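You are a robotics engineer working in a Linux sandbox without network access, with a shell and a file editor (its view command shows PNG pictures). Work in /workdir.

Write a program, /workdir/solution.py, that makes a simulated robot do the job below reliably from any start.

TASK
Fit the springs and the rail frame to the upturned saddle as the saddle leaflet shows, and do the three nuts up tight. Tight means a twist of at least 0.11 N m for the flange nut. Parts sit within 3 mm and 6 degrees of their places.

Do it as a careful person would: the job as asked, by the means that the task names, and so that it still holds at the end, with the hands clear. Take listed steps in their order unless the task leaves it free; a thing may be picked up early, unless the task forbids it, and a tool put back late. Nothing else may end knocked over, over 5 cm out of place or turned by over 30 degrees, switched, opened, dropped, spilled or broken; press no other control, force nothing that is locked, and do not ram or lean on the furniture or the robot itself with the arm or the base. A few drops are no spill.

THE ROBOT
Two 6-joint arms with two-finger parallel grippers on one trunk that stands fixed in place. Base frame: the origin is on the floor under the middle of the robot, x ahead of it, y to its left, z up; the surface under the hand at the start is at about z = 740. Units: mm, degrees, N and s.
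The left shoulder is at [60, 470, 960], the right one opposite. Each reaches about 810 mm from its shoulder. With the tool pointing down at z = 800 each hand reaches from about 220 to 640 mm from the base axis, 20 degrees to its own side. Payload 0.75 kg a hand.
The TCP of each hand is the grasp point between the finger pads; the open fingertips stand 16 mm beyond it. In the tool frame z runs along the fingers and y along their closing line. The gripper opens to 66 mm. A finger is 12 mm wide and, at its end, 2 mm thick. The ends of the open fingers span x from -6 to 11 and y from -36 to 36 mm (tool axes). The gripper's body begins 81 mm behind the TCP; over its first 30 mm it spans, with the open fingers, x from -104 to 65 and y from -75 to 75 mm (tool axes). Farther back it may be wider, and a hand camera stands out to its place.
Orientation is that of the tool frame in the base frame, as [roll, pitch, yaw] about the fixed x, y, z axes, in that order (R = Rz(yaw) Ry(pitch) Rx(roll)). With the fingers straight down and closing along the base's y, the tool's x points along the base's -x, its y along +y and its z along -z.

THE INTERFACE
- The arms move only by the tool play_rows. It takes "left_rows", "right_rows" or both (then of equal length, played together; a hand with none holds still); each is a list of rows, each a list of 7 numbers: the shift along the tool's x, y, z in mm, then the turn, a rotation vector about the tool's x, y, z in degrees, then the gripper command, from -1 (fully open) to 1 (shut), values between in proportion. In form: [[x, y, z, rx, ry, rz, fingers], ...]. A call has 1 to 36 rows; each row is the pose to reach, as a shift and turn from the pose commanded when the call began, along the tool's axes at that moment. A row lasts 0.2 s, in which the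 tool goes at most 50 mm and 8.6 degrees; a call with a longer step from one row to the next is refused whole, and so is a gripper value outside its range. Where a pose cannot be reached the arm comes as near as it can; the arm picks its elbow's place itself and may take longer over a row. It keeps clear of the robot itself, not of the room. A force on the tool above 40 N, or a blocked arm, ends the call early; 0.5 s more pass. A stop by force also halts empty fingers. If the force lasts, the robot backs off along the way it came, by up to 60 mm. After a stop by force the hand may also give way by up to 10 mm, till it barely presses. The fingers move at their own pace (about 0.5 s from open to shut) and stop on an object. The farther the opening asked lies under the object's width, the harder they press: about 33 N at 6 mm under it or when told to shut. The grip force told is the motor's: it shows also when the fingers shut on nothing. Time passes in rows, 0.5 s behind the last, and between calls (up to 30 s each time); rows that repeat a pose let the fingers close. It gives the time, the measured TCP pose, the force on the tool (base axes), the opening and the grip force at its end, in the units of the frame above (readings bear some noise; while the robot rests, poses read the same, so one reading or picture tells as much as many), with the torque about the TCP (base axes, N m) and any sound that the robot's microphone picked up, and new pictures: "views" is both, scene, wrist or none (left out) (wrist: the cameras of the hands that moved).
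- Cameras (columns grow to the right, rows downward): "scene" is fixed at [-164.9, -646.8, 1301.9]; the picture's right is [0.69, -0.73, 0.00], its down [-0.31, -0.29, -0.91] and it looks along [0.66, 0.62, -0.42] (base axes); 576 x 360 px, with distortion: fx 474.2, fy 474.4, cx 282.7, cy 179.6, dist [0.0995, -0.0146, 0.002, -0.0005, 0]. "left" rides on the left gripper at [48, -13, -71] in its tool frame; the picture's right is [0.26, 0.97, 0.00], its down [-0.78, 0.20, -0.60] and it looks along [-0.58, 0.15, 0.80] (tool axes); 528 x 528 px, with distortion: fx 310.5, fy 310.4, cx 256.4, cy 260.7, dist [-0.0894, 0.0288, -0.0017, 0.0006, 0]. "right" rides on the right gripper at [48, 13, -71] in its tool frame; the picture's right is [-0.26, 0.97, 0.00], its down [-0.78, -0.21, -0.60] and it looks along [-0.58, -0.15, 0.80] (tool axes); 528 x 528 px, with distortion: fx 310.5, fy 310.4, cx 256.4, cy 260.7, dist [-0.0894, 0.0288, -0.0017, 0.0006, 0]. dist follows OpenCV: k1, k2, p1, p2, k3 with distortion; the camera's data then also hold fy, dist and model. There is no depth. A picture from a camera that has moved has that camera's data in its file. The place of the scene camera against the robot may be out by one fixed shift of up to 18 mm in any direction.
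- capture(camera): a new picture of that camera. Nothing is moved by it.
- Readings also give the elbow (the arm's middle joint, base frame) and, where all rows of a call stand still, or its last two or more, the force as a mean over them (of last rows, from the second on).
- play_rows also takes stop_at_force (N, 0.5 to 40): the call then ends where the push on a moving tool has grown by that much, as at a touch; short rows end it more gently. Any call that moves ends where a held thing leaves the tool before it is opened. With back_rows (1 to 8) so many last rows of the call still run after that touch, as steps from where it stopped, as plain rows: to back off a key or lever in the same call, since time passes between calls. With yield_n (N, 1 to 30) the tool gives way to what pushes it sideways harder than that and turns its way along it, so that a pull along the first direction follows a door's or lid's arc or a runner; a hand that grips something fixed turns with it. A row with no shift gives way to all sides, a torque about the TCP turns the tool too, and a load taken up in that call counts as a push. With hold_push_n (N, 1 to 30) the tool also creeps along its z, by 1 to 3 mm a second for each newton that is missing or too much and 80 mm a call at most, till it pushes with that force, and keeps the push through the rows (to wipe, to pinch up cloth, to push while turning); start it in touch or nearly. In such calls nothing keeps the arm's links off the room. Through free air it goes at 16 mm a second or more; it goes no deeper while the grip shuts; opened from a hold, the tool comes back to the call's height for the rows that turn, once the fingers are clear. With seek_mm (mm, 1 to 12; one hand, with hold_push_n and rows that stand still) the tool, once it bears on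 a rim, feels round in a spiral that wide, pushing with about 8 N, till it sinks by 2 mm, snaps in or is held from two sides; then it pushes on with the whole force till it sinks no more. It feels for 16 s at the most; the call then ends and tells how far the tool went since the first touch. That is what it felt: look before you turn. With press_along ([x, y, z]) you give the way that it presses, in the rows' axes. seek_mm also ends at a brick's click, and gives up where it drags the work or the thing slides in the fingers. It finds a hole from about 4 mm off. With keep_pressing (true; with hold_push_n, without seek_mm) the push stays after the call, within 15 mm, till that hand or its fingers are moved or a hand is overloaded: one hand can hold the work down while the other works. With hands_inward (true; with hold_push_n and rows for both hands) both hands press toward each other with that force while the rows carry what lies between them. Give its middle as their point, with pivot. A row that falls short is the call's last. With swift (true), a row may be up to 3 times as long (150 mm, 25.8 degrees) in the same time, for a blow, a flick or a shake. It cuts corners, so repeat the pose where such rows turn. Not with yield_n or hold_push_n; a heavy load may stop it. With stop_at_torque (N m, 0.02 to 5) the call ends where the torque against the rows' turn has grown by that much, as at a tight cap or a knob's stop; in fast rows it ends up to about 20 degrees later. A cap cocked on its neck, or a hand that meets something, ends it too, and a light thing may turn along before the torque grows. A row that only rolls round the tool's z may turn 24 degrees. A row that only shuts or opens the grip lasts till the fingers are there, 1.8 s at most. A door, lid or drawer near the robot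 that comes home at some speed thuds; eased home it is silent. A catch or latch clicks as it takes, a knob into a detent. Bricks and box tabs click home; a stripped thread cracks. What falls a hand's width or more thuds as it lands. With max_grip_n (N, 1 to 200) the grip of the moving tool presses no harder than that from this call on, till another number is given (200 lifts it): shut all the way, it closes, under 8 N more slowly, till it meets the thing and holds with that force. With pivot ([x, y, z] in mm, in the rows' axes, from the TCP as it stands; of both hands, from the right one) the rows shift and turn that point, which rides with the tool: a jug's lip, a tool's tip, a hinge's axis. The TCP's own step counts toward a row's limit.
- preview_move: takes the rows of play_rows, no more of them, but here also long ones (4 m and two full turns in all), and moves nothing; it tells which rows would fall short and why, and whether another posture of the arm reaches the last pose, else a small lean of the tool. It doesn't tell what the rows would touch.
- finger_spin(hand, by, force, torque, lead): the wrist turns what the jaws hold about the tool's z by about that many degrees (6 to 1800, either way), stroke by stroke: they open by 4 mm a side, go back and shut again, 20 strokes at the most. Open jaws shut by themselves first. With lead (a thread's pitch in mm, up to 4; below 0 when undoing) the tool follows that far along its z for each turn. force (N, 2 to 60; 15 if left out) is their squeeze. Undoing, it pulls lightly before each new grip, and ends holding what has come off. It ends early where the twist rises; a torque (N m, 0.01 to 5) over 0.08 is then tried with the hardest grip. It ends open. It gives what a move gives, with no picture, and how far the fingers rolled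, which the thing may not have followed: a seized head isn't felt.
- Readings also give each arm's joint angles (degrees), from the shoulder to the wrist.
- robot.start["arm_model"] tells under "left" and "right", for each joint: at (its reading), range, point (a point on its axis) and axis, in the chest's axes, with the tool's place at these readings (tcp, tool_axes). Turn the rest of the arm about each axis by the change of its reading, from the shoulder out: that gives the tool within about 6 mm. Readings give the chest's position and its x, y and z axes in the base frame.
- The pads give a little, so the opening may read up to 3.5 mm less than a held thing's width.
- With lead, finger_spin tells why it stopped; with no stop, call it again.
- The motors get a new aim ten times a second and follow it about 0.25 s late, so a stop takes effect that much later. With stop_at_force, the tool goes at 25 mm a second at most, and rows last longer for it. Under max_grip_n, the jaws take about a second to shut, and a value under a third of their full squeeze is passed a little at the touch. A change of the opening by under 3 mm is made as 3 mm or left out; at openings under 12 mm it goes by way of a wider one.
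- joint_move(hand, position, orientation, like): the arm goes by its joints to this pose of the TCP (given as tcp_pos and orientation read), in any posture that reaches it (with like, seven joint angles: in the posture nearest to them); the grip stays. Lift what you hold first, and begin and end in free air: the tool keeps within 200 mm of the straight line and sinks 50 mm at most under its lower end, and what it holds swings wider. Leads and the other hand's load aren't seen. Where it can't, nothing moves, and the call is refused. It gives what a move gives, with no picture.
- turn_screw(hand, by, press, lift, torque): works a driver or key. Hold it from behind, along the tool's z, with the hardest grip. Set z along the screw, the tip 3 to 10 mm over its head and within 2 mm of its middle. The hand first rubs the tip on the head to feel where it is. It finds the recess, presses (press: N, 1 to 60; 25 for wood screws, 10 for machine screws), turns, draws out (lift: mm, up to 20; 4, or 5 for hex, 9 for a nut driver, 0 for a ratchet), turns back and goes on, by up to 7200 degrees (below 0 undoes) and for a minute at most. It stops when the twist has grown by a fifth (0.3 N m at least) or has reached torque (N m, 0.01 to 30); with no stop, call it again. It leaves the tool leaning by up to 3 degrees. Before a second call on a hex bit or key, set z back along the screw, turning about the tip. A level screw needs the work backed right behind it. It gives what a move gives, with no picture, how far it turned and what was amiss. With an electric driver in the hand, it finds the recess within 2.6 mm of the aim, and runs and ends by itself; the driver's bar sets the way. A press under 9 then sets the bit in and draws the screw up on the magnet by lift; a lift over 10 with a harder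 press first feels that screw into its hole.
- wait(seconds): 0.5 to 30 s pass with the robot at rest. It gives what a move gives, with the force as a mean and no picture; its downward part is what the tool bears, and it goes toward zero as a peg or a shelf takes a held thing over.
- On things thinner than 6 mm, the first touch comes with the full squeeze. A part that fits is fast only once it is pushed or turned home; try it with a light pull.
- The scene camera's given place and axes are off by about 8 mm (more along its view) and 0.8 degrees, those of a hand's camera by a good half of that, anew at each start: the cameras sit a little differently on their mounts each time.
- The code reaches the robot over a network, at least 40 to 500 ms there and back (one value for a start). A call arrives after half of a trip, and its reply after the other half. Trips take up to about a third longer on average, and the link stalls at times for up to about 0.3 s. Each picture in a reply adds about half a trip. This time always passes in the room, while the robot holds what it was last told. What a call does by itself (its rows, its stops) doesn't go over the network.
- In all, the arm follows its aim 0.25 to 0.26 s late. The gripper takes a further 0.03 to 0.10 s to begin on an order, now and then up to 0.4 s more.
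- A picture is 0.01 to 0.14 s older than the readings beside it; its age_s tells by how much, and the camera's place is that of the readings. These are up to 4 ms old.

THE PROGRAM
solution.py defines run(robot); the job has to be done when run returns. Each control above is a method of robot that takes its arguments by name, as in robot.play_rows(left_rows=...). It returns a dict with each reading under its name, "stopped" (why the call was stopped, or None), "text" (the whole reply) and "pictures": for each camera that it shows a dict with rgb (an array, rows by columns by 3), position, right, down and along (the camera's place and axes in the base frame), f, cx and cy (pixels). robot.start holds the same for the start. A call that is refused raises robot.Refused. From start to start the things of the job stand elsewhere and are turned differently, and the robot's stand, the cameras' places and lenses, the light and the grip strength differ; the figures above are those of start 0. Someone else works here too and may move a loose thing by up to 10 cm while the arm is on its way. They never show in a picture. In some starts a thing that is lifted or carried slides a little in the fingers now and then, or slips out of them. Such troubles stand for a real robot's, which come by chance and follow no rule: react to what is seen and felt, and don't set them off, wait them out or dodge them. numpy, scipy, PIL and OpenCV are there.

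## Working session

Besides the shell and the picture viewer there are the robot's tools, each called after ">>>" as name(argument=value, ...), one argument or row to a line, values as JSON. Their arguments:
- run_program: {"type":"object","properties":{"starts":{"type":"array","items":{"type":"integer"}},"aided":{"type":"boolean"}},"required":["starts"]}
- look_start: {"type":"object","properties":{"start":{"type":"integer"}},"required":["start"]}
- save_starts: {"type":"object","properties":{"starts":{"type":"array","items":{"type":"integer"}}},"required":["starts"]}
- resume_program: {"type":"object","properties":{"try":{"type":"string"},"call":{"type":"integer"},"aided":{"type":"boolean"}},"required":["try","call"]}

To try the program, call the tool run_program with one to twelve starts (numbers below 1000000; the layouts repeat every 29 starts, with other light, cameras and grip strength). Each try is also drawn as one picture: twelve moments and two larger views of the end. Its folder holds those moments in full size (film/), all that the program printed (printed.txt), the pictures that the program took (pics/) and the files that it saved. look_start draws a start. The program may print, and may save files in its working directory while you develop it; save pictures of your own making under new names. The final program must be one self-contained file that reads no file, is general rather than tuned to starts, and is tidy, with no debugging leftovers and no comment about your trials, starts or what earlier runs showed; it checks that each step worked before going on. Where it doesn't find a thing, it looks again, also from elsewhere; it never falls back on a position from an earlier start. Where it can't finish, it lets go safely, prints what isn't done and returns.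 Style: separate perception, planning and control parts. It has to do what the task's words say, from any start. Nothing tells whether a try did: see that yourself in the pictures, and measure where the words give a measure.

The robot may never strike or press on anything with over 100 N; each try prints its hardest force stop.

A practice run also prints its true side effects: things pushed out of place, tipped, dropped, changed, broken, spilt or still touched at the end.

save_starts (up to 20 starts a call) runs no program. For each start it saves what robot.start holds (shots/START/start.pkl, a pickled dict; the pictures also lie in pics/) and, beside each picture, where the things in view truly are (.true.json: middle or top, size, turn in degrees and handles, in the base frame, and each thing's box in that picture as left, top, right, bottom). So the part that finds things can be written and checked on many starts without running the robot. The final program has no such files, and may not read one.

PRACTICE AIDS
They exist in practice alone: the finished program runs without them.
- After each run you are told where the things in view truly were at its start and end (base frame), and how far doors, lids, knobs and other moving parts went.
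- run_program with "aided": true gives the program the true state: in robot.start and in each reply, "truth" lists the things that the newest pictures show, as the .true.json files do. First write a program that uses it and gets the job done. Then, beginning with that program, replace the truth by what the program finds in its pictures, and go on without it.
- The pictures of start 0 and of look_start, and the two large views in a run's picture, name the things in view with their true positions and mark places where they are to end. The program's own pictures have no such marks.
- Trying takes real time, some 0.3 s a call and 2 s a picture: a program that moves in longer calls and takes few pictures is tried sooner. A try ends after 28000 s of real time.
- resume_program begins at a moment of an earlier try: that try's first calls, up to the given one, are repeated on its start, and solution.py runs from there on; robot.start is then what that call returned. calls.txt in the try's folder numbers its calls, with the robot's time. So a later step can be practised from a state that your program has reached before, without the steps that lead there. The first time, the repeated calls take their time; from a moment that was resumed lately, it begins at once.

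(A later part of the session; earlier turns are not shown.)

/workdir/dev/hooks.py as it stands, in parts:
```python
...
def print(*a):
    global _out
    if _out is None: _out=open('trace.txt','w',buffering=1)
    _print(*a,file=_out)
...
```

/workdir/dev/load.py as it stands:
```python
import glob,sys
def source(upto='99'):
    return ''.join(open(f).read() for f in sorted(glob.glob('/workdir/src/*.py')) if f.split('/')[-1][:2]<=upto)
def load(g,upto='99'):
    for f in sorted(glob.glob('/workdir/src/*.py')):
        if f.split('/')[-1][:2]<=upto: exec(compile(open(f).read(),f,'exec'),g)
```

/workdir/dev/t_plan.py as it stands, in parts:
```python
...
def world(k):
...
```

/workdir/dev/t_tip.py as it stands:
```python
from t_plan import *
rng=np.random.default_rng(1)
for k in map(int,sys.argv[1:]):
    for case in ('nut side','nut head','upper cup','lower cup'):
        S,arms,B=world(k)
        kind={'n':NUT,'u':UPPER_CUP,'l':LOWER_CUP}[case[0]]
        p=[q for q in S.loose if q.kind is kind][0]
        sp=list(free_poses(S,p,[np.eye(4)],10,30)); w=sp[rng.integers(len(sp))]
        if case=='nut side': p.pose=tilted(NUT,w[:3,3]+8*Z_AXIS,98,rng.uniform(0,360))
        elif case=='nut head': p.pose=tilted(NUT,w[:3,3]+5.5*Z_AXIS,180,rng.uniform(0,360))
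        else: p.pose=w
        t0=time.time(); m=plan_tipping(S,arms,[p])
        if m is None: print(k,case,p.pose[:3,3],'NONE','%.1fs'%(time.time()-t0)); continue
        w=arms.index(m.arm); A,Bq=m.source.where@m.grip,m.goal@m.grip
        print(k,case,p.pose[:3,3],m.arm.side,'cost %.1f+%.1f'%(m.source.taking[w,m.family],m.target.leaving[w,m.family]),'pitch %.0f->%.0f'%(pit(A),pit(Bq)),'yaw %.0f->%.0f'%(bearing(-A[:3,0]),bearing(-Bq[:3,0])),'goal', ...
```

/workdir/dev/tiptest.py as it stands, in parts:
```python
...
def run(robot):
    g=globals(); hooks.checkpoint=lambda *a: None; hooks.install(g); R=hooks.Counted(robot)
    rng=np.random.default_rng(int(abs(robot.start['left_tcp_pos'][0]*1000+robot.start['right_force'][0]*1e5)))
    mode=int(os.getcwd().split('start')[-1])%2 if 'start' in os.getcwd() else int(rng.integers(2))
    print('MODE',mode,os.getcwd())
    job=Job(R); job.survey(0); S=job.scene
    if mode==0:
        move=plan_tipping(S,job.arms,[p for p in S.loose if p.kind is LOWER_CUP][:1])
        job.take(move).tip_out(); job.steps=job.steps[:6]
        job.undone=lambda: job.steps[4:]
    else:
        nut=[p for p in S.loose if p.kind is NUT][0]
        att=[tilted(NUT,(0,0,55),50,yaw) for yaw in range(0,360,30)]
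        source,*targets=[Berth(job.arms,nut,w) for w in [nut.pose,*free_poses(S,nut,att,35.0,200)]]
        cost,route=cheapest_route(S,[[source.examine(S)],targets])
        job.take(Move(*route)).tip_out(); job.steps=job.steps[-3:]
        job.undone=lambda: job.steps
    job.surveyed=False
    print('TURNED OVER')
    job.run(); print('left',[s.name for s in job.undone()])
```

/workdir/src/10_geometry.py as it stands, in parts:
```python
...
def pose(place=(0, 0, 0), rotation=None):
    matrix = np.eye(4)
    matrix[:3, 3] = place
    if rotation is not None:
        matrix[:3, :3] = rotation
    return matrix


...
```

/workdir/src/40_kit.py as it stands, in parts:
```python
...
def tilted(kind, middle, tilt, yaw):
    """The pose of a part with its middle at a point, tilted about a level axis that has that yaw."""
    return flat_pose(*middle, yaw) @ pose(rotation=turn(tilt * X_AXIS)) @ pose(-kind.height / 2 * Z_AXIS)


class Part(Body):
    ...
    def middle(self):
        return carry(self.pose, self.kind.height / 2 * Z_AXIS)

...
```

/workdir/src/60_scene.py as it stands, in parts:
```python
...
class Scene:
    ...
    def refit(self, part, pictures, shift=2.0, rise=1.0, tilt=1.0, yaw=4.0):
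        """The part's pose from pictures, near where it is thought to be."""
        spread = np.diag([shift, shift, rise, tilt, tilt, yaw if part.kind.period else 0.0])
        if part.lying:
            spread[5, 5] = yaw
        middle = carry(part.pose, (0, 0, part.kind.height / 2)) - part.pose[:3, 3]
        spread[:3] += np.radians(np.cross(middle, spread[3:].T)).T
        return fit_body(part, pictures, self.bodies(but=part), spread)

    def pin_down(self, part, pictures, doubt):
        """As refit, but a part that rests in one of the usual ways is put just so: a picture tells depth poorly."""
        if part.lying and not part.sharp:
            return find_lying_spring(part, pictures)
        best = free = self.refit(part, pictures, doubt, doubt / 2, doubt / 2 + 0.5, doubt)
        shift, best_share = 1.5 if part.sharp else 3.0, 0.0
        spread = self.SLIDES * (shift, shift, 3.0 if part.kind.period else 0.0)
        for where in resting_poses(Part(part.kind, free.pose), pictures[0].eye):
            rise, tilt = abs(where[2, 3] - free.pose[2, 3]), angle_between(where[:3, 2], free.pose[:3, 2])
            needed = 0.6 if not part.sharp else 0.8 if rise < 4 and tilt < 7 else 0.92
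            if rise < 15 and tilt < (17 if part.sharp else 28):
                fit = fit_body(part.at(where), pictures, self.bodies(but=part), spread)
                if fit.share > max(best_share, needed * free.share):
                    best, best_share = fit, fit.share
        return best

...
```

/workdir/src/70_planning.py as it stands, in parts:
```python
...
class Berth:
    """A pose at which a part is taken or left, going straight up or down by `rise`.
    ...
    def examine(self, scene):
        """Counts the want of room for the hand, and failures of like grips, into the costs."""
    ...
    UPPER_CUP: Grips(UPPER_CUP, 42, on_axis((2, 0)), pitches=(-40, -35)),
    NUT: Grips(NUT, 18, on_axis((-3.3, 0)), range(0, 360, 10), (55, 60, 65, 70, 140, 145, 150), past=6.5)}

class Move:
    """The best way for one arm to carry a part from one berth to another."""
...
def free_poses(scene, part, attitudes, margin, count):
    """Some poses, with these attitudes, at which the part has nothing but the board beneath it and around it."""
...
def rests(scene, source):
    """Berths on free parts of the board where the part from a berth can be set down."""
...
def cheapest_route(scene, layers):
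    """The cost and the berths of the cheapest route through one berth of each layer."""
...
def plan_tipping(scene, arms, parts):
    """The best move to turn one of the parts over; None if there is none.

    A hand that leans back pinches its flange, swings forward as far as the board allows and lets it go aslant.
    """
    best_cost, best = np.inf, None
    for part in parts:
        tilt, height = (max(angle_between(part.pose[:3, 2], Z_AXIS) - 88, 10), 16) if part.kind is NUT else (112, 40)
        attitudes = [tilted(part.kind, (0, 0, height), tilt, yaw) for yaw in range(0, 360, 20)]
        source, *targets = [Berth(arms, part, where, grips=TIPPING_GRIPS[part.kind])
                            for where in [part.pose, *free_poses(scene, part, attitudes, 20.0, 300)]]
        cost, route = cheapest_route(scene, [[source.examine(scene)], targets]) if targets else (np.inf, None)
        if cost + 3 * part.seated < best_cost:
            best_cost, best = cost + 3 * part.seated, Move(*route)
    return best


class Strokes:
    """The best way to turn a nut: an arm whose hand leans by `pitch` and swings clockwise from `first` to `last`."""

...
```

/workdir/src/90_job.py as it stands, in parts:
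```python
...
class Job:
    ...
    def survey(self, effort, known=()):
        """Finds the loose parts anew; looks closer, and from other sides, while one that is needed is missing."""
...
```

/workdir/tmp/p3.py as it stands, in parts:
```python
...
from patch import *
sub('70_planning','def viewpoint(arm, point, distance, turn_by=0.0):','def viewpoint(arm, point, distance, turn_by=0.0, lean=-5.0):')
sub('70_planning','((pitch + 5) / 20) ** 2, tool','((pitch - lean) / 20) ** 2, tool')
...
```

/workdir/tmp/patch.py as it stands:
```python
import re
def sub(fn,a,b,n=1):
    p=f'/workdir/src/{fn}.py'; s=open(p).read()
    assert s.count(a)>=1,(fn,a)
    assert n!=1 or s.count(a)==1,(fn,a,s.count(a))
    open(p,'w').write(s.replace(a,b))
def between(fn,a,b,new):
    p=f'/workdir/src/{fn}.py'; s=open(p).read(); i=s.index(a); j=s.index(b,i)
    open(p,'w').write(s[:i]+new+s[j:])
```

```bash
cd /workdir; for k in 200 201 202 203 204 205; do echo == $k; grep -E "^PLAN|SAY|SIGHTED.*near|^JOB" runs/031_start$k/trace.txt | cut -c1-190; done; sed -n 1,40p dev/verify.py
```

```text
== 200
SAY c0 t0 rt1 MODE 0 /workdir/runs/031_start200
JOB survey c0 t0 rt1
PLAN lower spring cup left cost 1.7+3.2 pitch 40->72 yaw 30->10 from [-94.6 190.0 8.0] to [124.1 204.7 41.7]
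SAY c25 t84 rt138 TURNED OVER
JOB survey c25 t84 rt138
  SIGHTED large spring near 1 l[-157 394 21]t0:0.54 l[-151 393 11]t90:0.45 l[-152 392 11]t90:0.45 l[-151 393 11]t90:0.45
  SIGHTED lower spring cup near 1 u[106 205 4]t0:0.71
PLAN lower spring cup left cost 1.3+3.7 pitch 30->30 yaw -90->-15 from [-19.5 190.0 8.0] to [35.3 80.3 28.0]
JOB survey c53 t184 rt264
  SIGHTED lower spring cup near 1 u[106 204 4]t0:0.70
PLAN upper spring cup left cost 2.2+3.9 pitch 40->72 yaw 105->-110 from [106.1 204.4 0.0] to [10.6 217.1 41.7]
  SIGHTED lower spring cup near 1 l[16 239 5]t0:0.78 u[44 278 18]t42:0.17 u[68 273 9]t20:0.15
PLAN lower spring cup left cost 1.1+2.3 pitch 10->10 yaw -30->-29 from [16.0 239.0 0.0] to [-85.4 80.5 28.0]
JOB stand_clear c92 t307 rt421
JOB recover c92 t307 rt421
SAY c94 t315 rt427 left []
== 201
SAY c0 t0 rt1 MODE 1 /workdir/runs/031_start201
JOB survey c0 t0 rt1
PLAN flange nut right cost 0.0+0.1 pitch 0->50 yaw 27->-60 from [75.4 -301.1 8.0] to [21.9 -319.4 51.5]
SAY c25 t94 rt141 TURNED OVER
JOB survey c25 t94 rt141
  SIGHTED flange nut near 1 f[17 -314 6]t0:0.66
PLAN flange nut right cost 0.1+0.1 pitch 10->10 yaw 30->45 from [75.6 -239.2 8.0] to [35.0 80.1 104.9]
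PLAN flange nut right cost 0.0+0.0 pitch 0->0 yaw 34->60 from [75.3 -177.1 8.0] to [-84.7 80.1 104.9]
PLAN flange nut right cost 0.0+0.0 pitch 0->0 yaw 21->31 from [17.5 -313.6 0.0] to [-24.0 -90.2 74.7]
JOB stand_clear c80 t260 rt368
JOB recover c80 t260 rt368
SAY c82 t266 rt373 left []
== 202
SAY c0 t0 rt1 MODE 0 /workdir/runs/031_start202
JOB survey c0 t0 rt1
PLAN lower spring cup left cost 1.6+3.2 pitch 40->72 yaw 30->50 from [-94.9 189.9 8.0] to [-9.3 258.2 41.7]
SAY c24 t81 rt127 TURNED OVER
JOB survey c24 t81 rt127
  SIGHTED lower spring cup near 1 u[-22 242 4]t0:0.75
PLAN lower spring cup left cost 1.4+3.5 pitch 30->30 yaw -90->-15 from [-19.7 189.9 8.0] to [35.0 80.2 28.0]
JOB survey c50 t165 rt243
  SIGHTED lower spring cup near 1 u[-22 242 4]t0:0.77
PLAN upper spring cup left cost 1.5+4.0 pitch 40->72 yaw 45->10 from [-22.1 241.5 0.0] to [64.1 187.7 41.7]
  SIGHTED lower spring cup near 1 l[41 183 5]t0:0.82 l[82 233 15]t18:0.11 l[139 253 37]t16:0.21 l[30 189 27]t21:0.09
PLAN lower spring cup left cost 1.1+2.2 pitch 10->10 yaw -45->-29 from [41.5 182.7 0.0] to [-85.4 80.1 28.0]
JOB stand_clear c90 t288 rt406
JOB recover c90 t288 rt406
SAY c92 t295 rt412 left []
== 203
SAY c0 t0 rt2 MODE 1 /workdir/runs/031_start203
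JOB survey c0 t0 rt2
  SIGHTED large spring near 1 l[116 138 30]t0:0.55 l[120 133 20]t90:0.45 l[121 136 20]t90:0.45 l[122 134 20]t90:0.45
  SIGHTED nose spring near 1 n[130 -47 20]t0:0.48 n[136 -51 12]t90:0.25 n[137 -52 12]t90:0.24 n[139 -54 12]t90:0.24
PLAN flange nut right cost 0.1+0.3 pitch 10->40 yaw 31->-30 from [75.2 -177.2 8.0] to [-27.6 -201.9 51.5]
SAY c29 t106 rt159 TURNED OVER
JOB survey c29 t106 rt159
  SIGHTED flange nut near 1 f[-34 -201 7]t1:0.75
PLAN flange nut right cost 0.0+0.0 pitch 0->0 yaw 29->45 from [75.1 -239.1 8.0] to [-108.0 -34.0 0.0]
PLAN flange nut left cost 0.3+0.2 pitch 10->10 yaw -15->-45 from [-105.3 -32.5 0.0] to [34.1 79.9 104.9]
PLAN flange nut right cost 1.0+1.0 pitch 25->25 yaw -27->60 from [75.1 -301.4 8.0] to [-85.5 80.2 104.9]
PLAN flange nut right cost 0.0+0.0 pitch 4->5 yaw 52->46 from [-34.4 -201.0 1.0] to [-24.1 -89.8 74.7]
JOB stand_clear c102 t286 rt434
JOB recover c102 t286 rt434
SAY c104 t292 rt439 left []
== 204
SAY c0 t0 rt2 MODE 0 /workdir/runs/031_start204
JOB survey c0 t0 rt2
  SIGHTED large spring near 2 l[19 259 30]t0:0.57 l[26 257 20]t90:0.45 l[26 258 20]t90:0.45
  SIGHTED large spring near 1 l[-173 17 21]t0:0.57 l[-170 20 11]t90:0.45 l[-172 22 11]t90:0.45 l[-169 20 11]t90:0.45
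  SIGHTED flange nut near 1 f[76 -302 14]t0:0.59
PLAN lower spring cup right cost 2.4+3.1 pitch 40->72 yaw -165->90 from [-94.7 190.0 8.0] to [24.0 -335.8 41.7]
SAY c35 t139 rt202 TURNED OVER
JOB survey c35 t139 rt202
  SIGHTED lower spring cup near 1 u[23 -358 4]t0:0.75
PLAN lower spring cup left cost 1.4+3.6 pitch 30->30 yaw 0->-15 from [-19.6 190.1 8.0] to [35.4 80.0 28.0]
JOB survey c65 t232 rt327
  SIGHTED lower spring cup near 1 u[23 -358 4]t0:0.75 l[21 -355 19]t22:0.22
PLAN upper spring cup right cost 1.4+3.1 pitch 40->72 yaw 45->90 from [23.4 -357.8 0.0] to [24.0 -335.8 41.7]
  SIGHTED lower spring cup near 1 l[24 -358 4]t0:0.75
PLAN lower spring cup right cost 1.0+3.1 pitch 0->0 yaw 0->151 from [24.1 -357.8 0.0] to [-86.4 80.2 28.0]
JOB stand_clear c104 t359 rt480
JOB recover c104 t359 rt480
SAY c106 t368 rt487 left []
== 205
SAY c0 t0 rt1 MODE 1 /workdir/runs/031_start205
JOB survey c0 t0 rt1
PLAN flange nut right cost 0.1+0.1 pitch 5->45 yaw 31->-30 from [75.1 -301.4 8.0] to [-3.6 -286.9 51.5]
SAY c25 t79 rt121 TURNED OVER
JOB survey c25 t79 rt121
  SIGHTED flange nut near 1 f[-13 -284 6]t0:0.67
PLAN flange nut right cost 1.0+0.7 pitch 25->25 yaw -26->45 from [75.1 -177.2 8.0] to [34.9 79.8 104.9]
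PLAN flange nut right cost 0.0+0.1 pitch 5->5 yaw 29->60 from [75.5 -239.3 8.0] to [-85.3 79.3 104.9]
PLAN flange nut right cost 0.1+0.0 pitch 0->0 yaw 41->31 from [-13.4 -284.5 0.0] to [-24.3 -90.8 74.7]
JOB stand_clear c77 t212 rt307
JOB recover c77 t212 rt307
SAY c79 t217 rt311 left []
# verify.py RUN : the last logged truth of each place on the saddle, and the twists at the end of each tightening
from off import *
import re
for d in sorted(glob.glob(f'/workdir/runs/{sys.argv[1]}_start*')):
    r=d.split('/')[-1].replace('start',''); last={}; sad=None
    for e in getlog(r):
        if e['kind']!='call': continue
        T=e['reply'].get('truth') or []
        for t in T:
            if t['name']=='saddle top': sad=t
        for t in T:
            if sad and any(k in t['name'] for k in ('spring','flange nut','brace','frame')):
                c=spin(2,-(sad['yaw']+90))@(np.array(t['centre'])-np.array(sad['centre']))
                if abs(c[0])<70 and -105<c[1]<90:
                    last[t['name'],int(np.sign(round(c[0]/60))),t['name']=='spring cup' and c[2]>0]=(c,t['tilt'],e['call'])
    want={'spring cup':None,'large coil spring':0,'small nose spring':-13,'rail frame':32,'cross brace':38,'flange nut':None}; bad=[]
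    for (n,s,up),(c,tilt,call) in last.items():
        z=want[n] if want[n] is not None else (28 if up else -29) if n=='spring cup' else (46 if s else 16)
        y=-10 if n=='rail frame' else 76 if s or n=='cross brace' else -94.5
        if length(c[:2]-(60*s,y))>2.9 or abs(c[2]-z)>1.1 or tilt>3: bad.append(f'{n} {s} {f(c-(60*s,y,z))} tilt {tilt} c{call}')
    tr=open(d+'/trace.txt').read()
    tw=[re.findall(r'tw (-?[\d.]+)',b.split('TIGHT ')[0])[-2:] for b in tr.split('TIGHTEN')[1:] if 'TIGHT True' in b.split('STROKE')[0]]
    print(r,len(last),'places',bad,tw,'slips',tr.count('left the tool'))
```

```bash
cd /workdir && python3 - <<'EOF'
import sys; sys.path.insert(0,'tmp')
from patch import *
sub('70_planning','(55, 60, 65, 70, 140, 145, 150)','(55, 60, 65, 70, 85, 100, 115, 140, 145, 150)')
sub('70_planning','''    if part.lying and not part.sharp:
        groups.append''','''    if part.lying:
        groups.append''')
sub('70_planning','''        cost, route = cheapest_route(scene, [[source.examine(scene)], targets]) if targets else (np.inf, None)
        if cost + 3 * part.seated < best_cost:
            best_cost, best = cost + 3 * part.seated, Move(*route)
    return best
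''','''        source.examine(scene)
        for layers in ([[source], targets], [[source], rests(scene, source), targets]):
            cost, route = cheapest_route(scene, layers) if all(layers) else (np.inf, None)
            cost += 3 * part.seated + 6 * len(layers)
            if cost < best_cost:
                best_cost, best = cost, Move(*route[:2])
    return best
''')
sub('70_planning','''"""The best move to turn one of the parts over; None if there is none.''','''"""The first move toward turning one of the parts over; None if there is none.''')
EOF
cd dev; timeout 500 python3 t_tip.py 0 1 5 14 22 3 7 9 | grep -E "nut side|NONE"
```

```text
0 nut side [-130.33  277.18    8.77] left cost 2.2+1.8 pitch 2->10 yaw -108->-0 goal [-29.5 272.    9. ] tilt 90 q [-32. -56. 111.  -3.  34.  79.] [-27. -48.  96.   8.  34. -34.] 2.4s
1 nut side [-134.52 -208.83    8.77] right cost 6.6+4.3 pitch 28->60 yaw 62->70 goal [  95.67 -340.9    10.58] tilt 10 q [ 38. -42.  91. -12.  68. -17.] [ -16.  -26.   75.   72.   65. -134.] 2.1s
5 nut side [107.06 141.37   8.77] left cost 2.4+3.6 pitch 42->51 yaw -80->18 goal [  7.24 286.25   9.  ] tilt 90 q [-14. -15.  39. -47.  57.  90.] [ -32.  -36.   92.   78.   48. -121.] 2.3s
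14 nut side [ 89.29 -66.7    8.77] right cost 5.1+2.2 pitch 2->10 yaw -166->60 goal [   9.25 -344.76    9.  ] tilt 90 q [  30.  -29.   58.    1.   63. -164.] [ -6. -53. 105.  16.  34. -80.] 2.0s
22 nut side [-87.11 250.53   8.77] left cost 1.8+2.1 pitch 38->53 yaw 55->-39 goal [-108.33  -50.1    10.58] tilt 10 q [-26. -35.  82. -45.  60. -52.] [-73. -13.  40.  63.  41. -82.] 1.9s
3 nut side [  18.65 -341.03    8.77] right cost 2.2+4.3 pitch 28->60 yaw 11->70 goal [  95.67 -340.9    10.58] tilt 10 q [ 21. -15.  33.   5.  99.  10.] [   3.  -28.   80.   87.   53. -134.] 1.9s
7 nut side [ -30.62 -187.86    8.77] right cost 3.2+2.6 pitch 33->58 yaw 171->0 goal [-120.83  -17.48   10.58] tilt 10 q [ 44. -38.  85. -52.  34. -85.] [ 70. -18.  53. -65.  67. 111.] 2.0s
9 nut side [ 73.02 -28.65   8.77] right cost 4.2+4.2 pitch 28->60 yaw -101->70 goal [  95.67 -340.9    10.58] tilt 10 q [ 28. -25.  56.  31.  46. 109.] [ -16.  -26.   75.   72.   65. -134.] 1.9s
```

```bash
cd /workdir && python3 - <<'EOF'
s=open('dev/tiptest.py').read()
s=s.replace("    if mode==0:\n","    if mode==2:\n")
s=s.replace("att=[tilted(NUT,(0,0,55),50,yaw) for yaw in range(0,360,30)]","att=[tilted(NUT,(0,0,(22,60)[mode]),(98,115)[mode],yaw) for yaw in range(0,360,20)]")
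s=s.replace("free_poses(S,nut,att,35.0,200)","free_poses(S,nut,att,30.0,500)")
s=s.replace("job.steps=job.steps[-3:]","job.steps=job.steps[-3:]; print('cost',cost)")
s=s.replace("    job.surveyed=False\n","    job.surveyed=False\n    if mode<2:\n        job.survey(0); S.loose=[p for p in S.loose if p.kind is NUT]; keep=[p for p in S.loose if not p.seated]\n        print('NUTS',[(p.middle.round(),round(p.pose[2,2],2)) for p in S.loose])\n        job.survey(0,[]) if False else None\n")
open('dev/tiptest.py','w').write(s)
EOF
python3 - <<'EOF'
s=open('/workdir/dev/tiptest.py').read()
i=s.index("    if mode<2:\n"); j=s.index("    print('TURNED OVER')")
s=s[:i]+s[j:]
open('/workdir/dev/tiptest.py','w').write(s)
EOF
cat dev/tiptest.py; cd dev; cat > /tmp/v.py <<'EOF'
import sys; sys.path.insert(0,'/workdir/dev')
from t_plan import *
for k in (3,4,5,6,7,8):
  for mode in (0,1):
    S,arms,B=world(k); nut=[p for p in S.loose if p.kind is NUT][0]
    att=[tilted(NUT,(0,0,(22,60)[mode]),(98,115)[mode],yaw) for yaw in range(0,360,20)]
    source,*targets=[Berth(arms,nut,w) for w in [nut.pose,*free_poses(S,nut,att,30.0,500)]]
    cost,route=cheapest_route(S,[[source.examine(S)],targets]); print(k,mode,cost,route[1].where[:3,3])
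EOF
python3 /tmp/v.py; cp /workdir/dev/tiptest.py /workdir/solution.py
```

```text
# practice only: turns a cup or a nut over on purpose, then lets the job put that right
import sys, os; sys.path.insert(0,'/workdir/dev')
import load, hooks; load.load(globals())
open('source.py','w').write(load.source())
def run(robot):
    g=globals(); hooks.checkpoint=lambda *a: None; hooks.install(g); R=hooks.Counted(robot)
    rng=np.random.default_rng(int(abs(robot.start['left_tcp_pos'][0]*1000+robot.start['right_force'][0]*1e5)))
    mode=int(os.getcwd().split('start')[-1])%2 if 'start' in os.getcwd() else int(rng.integers(2))
    print('MODE',mode,os.getcwd())
    job=Job(R); job.survey(0); S=job.scene
    if mode==2:
        move=plan_tipping(S,job.arms,[p for p in S.loose if p.kind is LOWER_CUP][:1])
        job.take(move).tip_out(); job.steps=job.steps[:6]
        job.undone=lambda: job.steps[4:]
    else:
        nut=[p for p in S.loose if p.kind is NUT][0]
        att=[tilted(NUT,(0,0,(22,60)[mode]),(98,115)[mode],yaw) for yaw in range(0,360,20)]
        source,*targets=[Berth(job.arms,nut,w) for w in [nut.pose,*free_poses(S,nut,att,30.0,500)]]
        cost,route=cheapest_route(S,[[source.examine(S)],targets])
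        job.take(Move(*route)).tip_out(); job.steps=job.steps[-3:]; print('cost',cost)
        job.undone=lambda: job.steps
    job.surveyed=False
    print('TURNED OVER')
    job.run(); print('left',[s.name for s in job.undone()])
3 0 inf [ 85.86 -22.12  22.77]
3 1 inf [ 85.7  -21.68  62.32]
4 0 inf [ 85.86 -22.12  22.77]
4 1 inf [ 85.7  -21.68  62.32]
5 0 3.2304244920313696 [ -90.64 -101.05   22.77]
5 1 inf [ 85.7  -21.68  62.32]
6 0 inf [ 85.86 -22.12  22.77]
6 1 inf [ 85.7  -21.68  62.32]
7 0 2.7396724960550274 [-103.28 -104.72   22.77]
7 1 16.123113748402545 [-103.09 -102.87   62.32]
8 0 inf [ -10.14 -243.12   22.77]
8 1 inf [ -10.3  -242.68   62.32]
```

```bash
cd /workdir && sed -i 's/Berth(job.arms,nut,w) for/Berth(job.arms,nut,w,grips=G) for/; s/        nut=\[p for p in S.loose if p.kind is NUT\]\[0\]/        nut=[p for p in S.loose if p.kind is NUT][0]; G=Grips(NUT,NUT_FLATS,on_axis((3.5,0)),pitches=(40,45,50),flats=range(30,360,60))/; s/(22,60)\[mode\]),(98,115)/(18,50)[mode]),(98,125)/' dev/tiptest.py && sed -i 's/Berth(arms,nut,w) for/Berth(arms,nut,w,grips=Grips(NUT,NUT_FLATS,on_axis((3.5,0)),pitches=(40,45,50),flats=range(30,360,60)) if 0 else G) for/; s/^for k in/G=Grips(NUT,NUT_FLATS,on_axis((3.5,0)),pitches=(40,45,50),flats=range(30,360,60))\nfor k in/; s/(22,60)\[mode\]),(98,115)/(18,50)[mode]),(98,125)/' /tmp/v.py && python3 /tmp/v.py; cp dev/tiptest.py solution.py
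```

```text
3 0 4.188111168779617 [  13.86 -317.88   18.77]
3 1 inf [ 85.54 -21.23  53.15]
4 0 4.189711799689421 [ -91.28 -325.72   18.77]
4 1 inf [ 85.54 -21.23  53.15]
5 0 12.205779394672948 [ -90.64 -101.05   18.77]
5 1 inf [ 85.54 -21.23  53.15]
6 0 4.372122417907544 [  -8.5  -284.83   18.77]
6 1 inf [ 85.54 -21.23  53.15]
7 0 4.6162155488425665 [-102.64 -101.05   18.77]
7 1 11.508044661338483 [ -91.56 -102.78   53.15]
8 0 4.270165602838617 [ -15.5  -284.83   18.77]
8 1 inf [ -10.46 -242.23   53.15]
```

```bash
cd /workdir && sed -i 's/(18,50)\[mode\]),(98,125)/(18,45)[mode]),(98,108)/' dev/tiptest.py && cp dev/tiptest.py solution.py
```

```text
(no output)
```

>>> run_program(
  starts=[206,207,209,210,211,212],
  aided=true,
)

```text
start 206: the program ran to its end; ended at 800 s after 231 calls; force stops 0; side effects: none; picture: runs/032_start206/film.png
truly, at the start (base frame, mm): spring cup middle [385.0, 250.0, 761.0], turned -90.0 degrees; spring cup middle [385.0, 390.0, 757.0], turned -90.0 degrees; large coil spring middle [313.0, 443.0, 770.0], turned 91.0 degrees; spring cup middle [460.0, 250.0, 761.0], turned -90.0 degrees; spring cup middle [460.0, 390.0, 757.0], turned -90.0 degrees; large coil spring middle [460.0, 320.0, 779.0], turned -90.0 degrees; small nose spring middle [301.0, 27.0, 751.0], turned -90.0 degrees; rail frame middle [425.0, -199.0, 773.0], turned -98.0 degrees; cross brace middle [550.0, 345.0, 760.0], turned -90.0 degrees; flange nut middle [555.0, -117.0, 762.0], turned -90.0 degrees; flange nut middle [555.0, -179.0, 762.0], turned -90.0 degrees; flange nut middle [555.0, -241.0, 762.0], turned -90.0 degrees; saddle top middle [455.0, 65.0, 805.0], turned -90.0 degrees; saddle board middle [480.0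, 60.0, 764.0], turned -90.0 degrees
truly, at the end (base frame, mm): spring cup middle [385.0, 250.0, 761.0], turned -90.0 degrees; spring cup middle [385.0, 390.0, 757.0], turned -90.0 degrees; large coil spring middle [313.0, 443.0, 770.0], turned 91.0 degrees; spring cup middle [460.0, 250.0, 761.0], turned -90.0 degrees; spring cup middle [460.0, 390.0, 757.0], turned -90.0 degrees; large coil spring middle [460.0, 320.0, 779.0], turned -90.0 degrees; small nose spring middle [301.0, 27.0, 751.0], turned -90.0 degrees; rail frame middle [425.0, -199.0, 773.0], turned -98.0 degrees; cross brace middle [550.0, 345.0, 760.0], turned -90.0 degrees; cage nut middle [590.0, -465.0, 761.0], turned -90.0 degrees; saddle top middle [454.0, 64.0, 805.0], turned -90.0 degrees; saddle board middle [480.0, 60.0, 764.0], turned -90.0 degrees; dust shield middle [655.0, -465.0, 759.0], turned -90.0 degrees; worn pulley middle [600.0, -605.0, 761.0], turned -90.0 degrees
c0 MODE 0 /workdir/runs/032_start206
c29 cost 4.212525806470927
c29 TURNED OVER
c98 Setback: the flange nut is not where it was.
c116 Setback: the flange nut is not where it was.
c135 Setback: the flange nut is not where it was.
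c153 Setback: the flange nut is not where it was.
c171 Setback: the flange nut is not where it was.
c231 left []

start 207: the program ran to its end; ended at 254 s after 80 calls; force stops 0; side effects: none; picture: runs/032_start207/film.png
truly, at the start (base frame, mm): spring cup middle [385.0, 100.0, 761.0], turned -90.0 degrees; spring cup middle [385.0, 240.0, 757.0], turned -90.0 degrees; large coil spring middle [305.0, 63.0, 770.0], turned -152.0 degrees; spring cup middle [460.0, 100.0, 761.0], turned -90.0 degrees; spring cup middle [460.0, 240.0, 757.0], turned -90.0 degrees; large coil spring middle [460.0, 170.0, 779.0], turned -90.0 degrees; small nose spring middle [621.0, -160.0, 769.0], turned -157.0 degrees; rail frame middle [399.0, -333.0, 764.0], turned -174.0 degrees; cross brace middle [550.0, 195.0, 760.0], turned -90.0 degrees; flange nut middle [555.0, -267.0, 762.0], turned -90.0 degrees; flange nut middle [555.0, -329.0, 762.0], turned -90.0 degrees; flange nut middle [555.0, -391.0, 762.0], turned -90.0 degrees; saddle top middle [455.0, -85.0, 805.0], turned -90.0 degrees; saddle board middle [480.0, -90.0, 764.0], turned -90.0 degrees; saddle leaflet middle [750.0, -365.0, 873.0], turned -90.0 degrees
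truly, at the end (base frame, mm): spring cup middle [385.0, 100.0, 761.0], turned -90.0 degrees; spring cup middle [385.0, 240.0, 757.0], turned -90.0 degrees; large coil spring middle [305.0, 63.0, 770.0], turned -152.0 degrees; spring cup middle [460.0, 100.0, 761.0], turned -90.0 degrees; spring cup middle [460.0, 240.0, 757.0], turned -90.0 degrees; large coil spring middle [460.0, 170.0, 779.0], turned -90.0 degrees; small nose spring middle [621.0, -160.0, 769.0], turned -157.0 degrees; rail frame middle [399.0, -333.0, 764.0], turned -174.0 degrees; cross brace middle [550.0, 195.0, 760.0], turned -90.0 degrees; flange nut middle [513.0, -11.0, 859.0], turned -14.0 degrees; flange nut middle [454.0, -181.0, 829.0], turned 91.0 degrees; flange nut middle [393.0, -12.0, 859.0], turned -60.0 degrees; saddle board middle [480.0, -90.0, 764.0], turned -90.0 degrees; saddle top middle [454.0, -87.0, 805.0], turned -90.0 degrees; cage nut middle [590.0, -615.0, 761.0], turned -90.0 degrees
c0 MODE 1 /workdir/runs/032_start207
c28 cost 4.363253444237266
c28 TURNED OVER
c80 left []

start 209: the program ran to its end; ended at 301 s after 100 calls; force stops 0; side effects: none; picture: runs/032_start209/film.png
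truly, at the start (base frame, mm): spring cup middle [385.0, 100.0, 761.0], turned -90.0 degrees; spring cup middle [385.0, 240.0, 757.0], turned -90.0 degrees; large coil spring middle [304.0, -56.0, 770.0], turned -98.0 degrees; spring cup middle [460.0, 100.0, 761.0], turned -90.0 degrees; spring cup middle [460.0, 240.0, 757.0], turned -90.0 degrees; large coil spring middle [300.0, 142.0, 770.0], turned -4.0 degrees; small nose spring middle [327.0, 301.0, 760.0], turned -116.0 degrees; rail frame middle [396.0, -323.0, 762.0], turned 16.0 degrees; cross brace middle [550.0, 195.0, 760.0], turned -90.0 degrees; flange nut middle [555.0, -267.0, 762.0], turned -90.0 degrees; flange nut middle [555.0, -329.0, 762.0], turned -90.0 degrees; flange nut middle [555.0, -391.0, 762.0], turned -90.0 degrees; saddle top middle [455.0, -85.0, 805.0], turned -90.0 degrees; saddle board middle [480.0, -90.0, 764.0], turned -90.0 degrees
truly, at the end (base frame, mm): spring cup middle [385.0, 100.0, 761.0], turned -90.0 degrees; spring cup middle [385.0, 240.0, 757.0], turned -90.0 degrees; large coil spring middle [304.0, -56.0, 770.0], turned -98.0 degrees; spring cup middle [460.0, 100.0, 761.0], turned -90.0 degrees; spring cup middle [460.0, 240.0, 757.0], turned -90.0 degrees; large coil spring middle [300.0, 142.0, 770.0], turned -4.0 degrees; small nose spring middle [327.0, 301.0, 760.0], turned -116.0 degrees; rail frame middle [396.0, -323.0, 762.0], turned 16.0 degrees; cross brace middle [550.0, 195.0, 760.0], turned -90.0 degrees; flange nut middle [394.0, -11.0, 859.0], turned -75.0 degrees; flange nut middle [454.0, -181.0, 829.0], turned 179.0 degrees; flange nut middle [513.0, -11.0, 859.0], turned -15.0 degrees; saddle board middle [480.0, -90.0, 764.0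], turned -90.0 degrees; saddle top middle [453.0, -87.0, 805.0], turned -90.0 degrees
c0 MODE 1 /workdir/runs/032_start209
c32 cost 4.429464964549273
c32 TURNED OVER
c100 left []

start 210: the program ran to its end; ended at 842 s after 254 calls; force stops 0; side effects: none; picture: runs/032_start210/film.png
truly, at the start (base frame, mm): spring cup middle [435.0, 200.0, 761.0], turned -90.0 degrees; spring cup middle [435.0, 340.0, 757.0], turned -90.0 degrees; large coil spring middle [435.0, 270.0, 779.0], turned -90.0 degrees; spring cup middle [510.0, 200.0, 761.0], turned -90.0 degrees; spring cup middle [510.0, 340.0, 757.0], turned -90.0 degrees; large coil spring middle [354.0, 223.0, 770.0], turned 103.0 degrees; small nose spring middle [483.0, 258.0, 769.0], turned 170.0 degrees; rail frame middle [482.0, -266.0, 764.0], turned 177.0 degrees; cross brace middle [600.0, 295.0, 760.0], turned -90.0 degrees; flange nut middle [605.0, -167.0, 762.0], turned -90.0 degrees; flange nut middle [605.0, -229.0, 762.0], turned -90.0 degrees; flange nut middle [605.0, -291.0, 762.0], turned -90.0 degrees; saddle top middle [505.0, 15.0, 805.0], turned -90.0 degrees; saddle board middle [530.0, 10.0, 764.0], turned -90.0 degrees
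truly, at the end (base frame, mm): spring cup middle [435.0, 200.0, 761.0], turned -90.0 degrees; spring cup middle [435.0, 340.0, 757.0], turned -90.0 degrees; large coil spring middle [435.0, 270.0, 779.0], turned -90.0 degrees; spring cup middle [510.0, 200.0, 761.0], turned -90.0 degrees; spring cup middle [510.0, 340.0, 757.0], turned -90.0 degrees; large coil spring middle [354.0, 223.0, 770.0], turned 103.0 degrees; small nose spring middle [483.0, 258.0, 769.0], turned 169.0 degrees; rail frame middle [482.0, -266.0, 764.0], turned 177.0 degrees; cross brace middle [600.0, 295.0, 760.0], turned -90.0 degrees; flange nut middle [504.0, -80.0, 829.0], turned -164.0 degrees; flange nut middle [562.0, 91.0, 859.0], turned -90.0 degrees; flange nut middle [442.0, 89.0, 859.0], turned 0.0 degrees; cage nut middle [640.0, -515.0, 761.0], turned -90.0 degrees
c0 MODE 0 /workdir/runs/032_start210
c25 cost 3.4536818178451187
c25 TURNED OVER
c79 Setback: the flange nut is not where it was.
c98 Setback: the flange nut is not where it was.
c117 Setback: the flange nut is not where it was.
c136 Setback: the flange nut is not where it was.
c155 Setback: the flange nut is not where it was.
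c174 Setback: the flange nut is not where it was.
c209 Setback: the flange nut is not where it was.
c254 left []

start 211: the program ran to its end; ended at 249 s after 93 calls; force stops 0; side effects: none; picture: runs/032_start211/film.png
truly, at the start (base frame, mm): spring cup middle [385.0, 200.0, 761.0], turned -90.0 degrees; spring cup middle [385.0, 340.0, 757.0], turned -90.0 degrees; large coil spring middle [468.0, 401.0, 770.0], turned -83.0 degrees; spring cup middle [460.0, 200.0, 761.0], turned -90.0 degrees; spring cup middle [460.0, 340.0, 757.0], turned -90.0 degrees; large coil spring middle [605.0, 304.0, 779.0], turned 117.0 degrees; small nose spring middle [611.0, 71.0, 769.0], turned -168.0 degrees; rail frame middle [361.0, -265.0, 763.0], turned 84.0 degrees; cross brace middle [550.0, 295.0, 760.0], turned -90.0 degrees; flange nut middle [555.0, -167.0, 762.0], turned -90.0 degrees; flange nut middle [555.0, -229.0, 762.0], turned -90.0 degrees; flange nut middle [555.0, -291.0, 762.0], turned -90.0 degrees; saddle top middle [455.0, 15.0, 805.0], turned -90.0 degrees; saddle board middle [480.0, 10.0, 764.0], turned -90.0 degrees
truly, at the end (base frame, mm): spring cup middle [385.0, 200.0, 761.0], turned -90.0 degrees; spring cup middle [460.0, 200.0, 761.0], turned -90.0 degrees; small nose spring middle [611.0, 71.0, 769.0], turned -168.0 degrees; rail frame middle [361.0, -265.0, 763.0], turned 84.0 degrees; cross brace middle [550.0, 295.0, 760.0], turned -90.0 degrees; flange nut middle [514.0, 90.0, 859.0], turned -105.0 degrees; flange nut middle [394.0, 90.0, 859.0], turned -2.0 degrees; cage nut middle [590.0, -515.0, 761.0], turned -90.0 degrees; saddle top middle [454.0, 14.0, 805.0], turned -90.0 degrees
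c0 MODE 1 /workdir/runs/032_start211
c24 cost 4.120412278990736
c24 TURNED OVER
c93 left []

start 212: the program ran to its end; ended at 282 s after 81 calls; force stops 0; side effects: none; picture: runs/032_start212/film.png
truly, at the start (base frame, mm): spring cup middle [385.0, 100.0, 761.0], turned -90.0 degrees; spring cup middle [385.0, 240.0, 757.0], turned -90.0 degrees; large coil spring middle [304.0, -136.0, 770.0], turned 164.0 degrees; spring cup middle [460.0, 100.0, 761.0], turned -90.0 degrees; spring cup middle [460.0, 240.0, 757.0], turned -90.0 degrees; large coil spring middle [309.0, 207.0, 770.0], turned 24.0 degrees; small nose spring middle [308.0, 37.0, 760.0], turned 124.0 degrees; rail frame middle [440.0, -341.0, 782.0], turned -90.0 degrees; cross brace middle [550.0, 195.0, 760.0], turned -90.0 degrees; flange nut middle [555.0, -267.0, 762.0], turned -90.0 degrees; flange nut middle [555.0, -329.0, 762.0], turned -90.0 degrees; flange nut middle [555.0, -391.0, 762.0], turned -90.0 degrees; saddle top middle [455.0, -85.0, 805.0], turned -90.0 degrees; saddle board middle [480.0, -90.0, 764.0], turned -90.0 degrees; saddle leaflet middle [750.0, -365.0, 873.0], turned -90.0 degrees
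truly, at the end (base frame, mm): spring cup middle [385.0, 100.0, 761.0], turned -90.0 degrees; spring cup middle [385.0, 240.0, 757.0], turned -90.0 degrees; large coil spring middle [304.0, -136.0, 770.0], turned 164.0 degrees; spring cup middle [460.0, 100.0, 761.0], turned -90.0 degrees; spring cup middle [460.0, 240.0, 757.0], turned -90.0 degrees; large coil spring middle [309.0, 207.0, 770.0], turned 24.0 degrees; small nose spring middle [308.0, 37.0, 760.0], turned 124.0 degrees; rail frame middle [440.0, -341.0, 782.0], turned -90.0 degrees; cross brace middle [550.0, 195.0, 760.0], turned -90.0 degrees; flange nut middle [513.0, -11.0, 859.0], turned -15.0 degrees; flange nut middle [454.0, -181.0, 829.0], turned -29.0 degrees; flange nut middle [393.0, -12.0, 859.0], turned -60.0 degrees; saddle board middle [480.0, -90.0, 764.0], turned -90.0 degrees; saddle top middle [453.0, -87.0, 805.0], turned -90.0 degrees
c0 MODE 0 /workdir/runs/032_start212
c27 cost 4.310679179869302
c27 TURNED OVER
c81 left []
```

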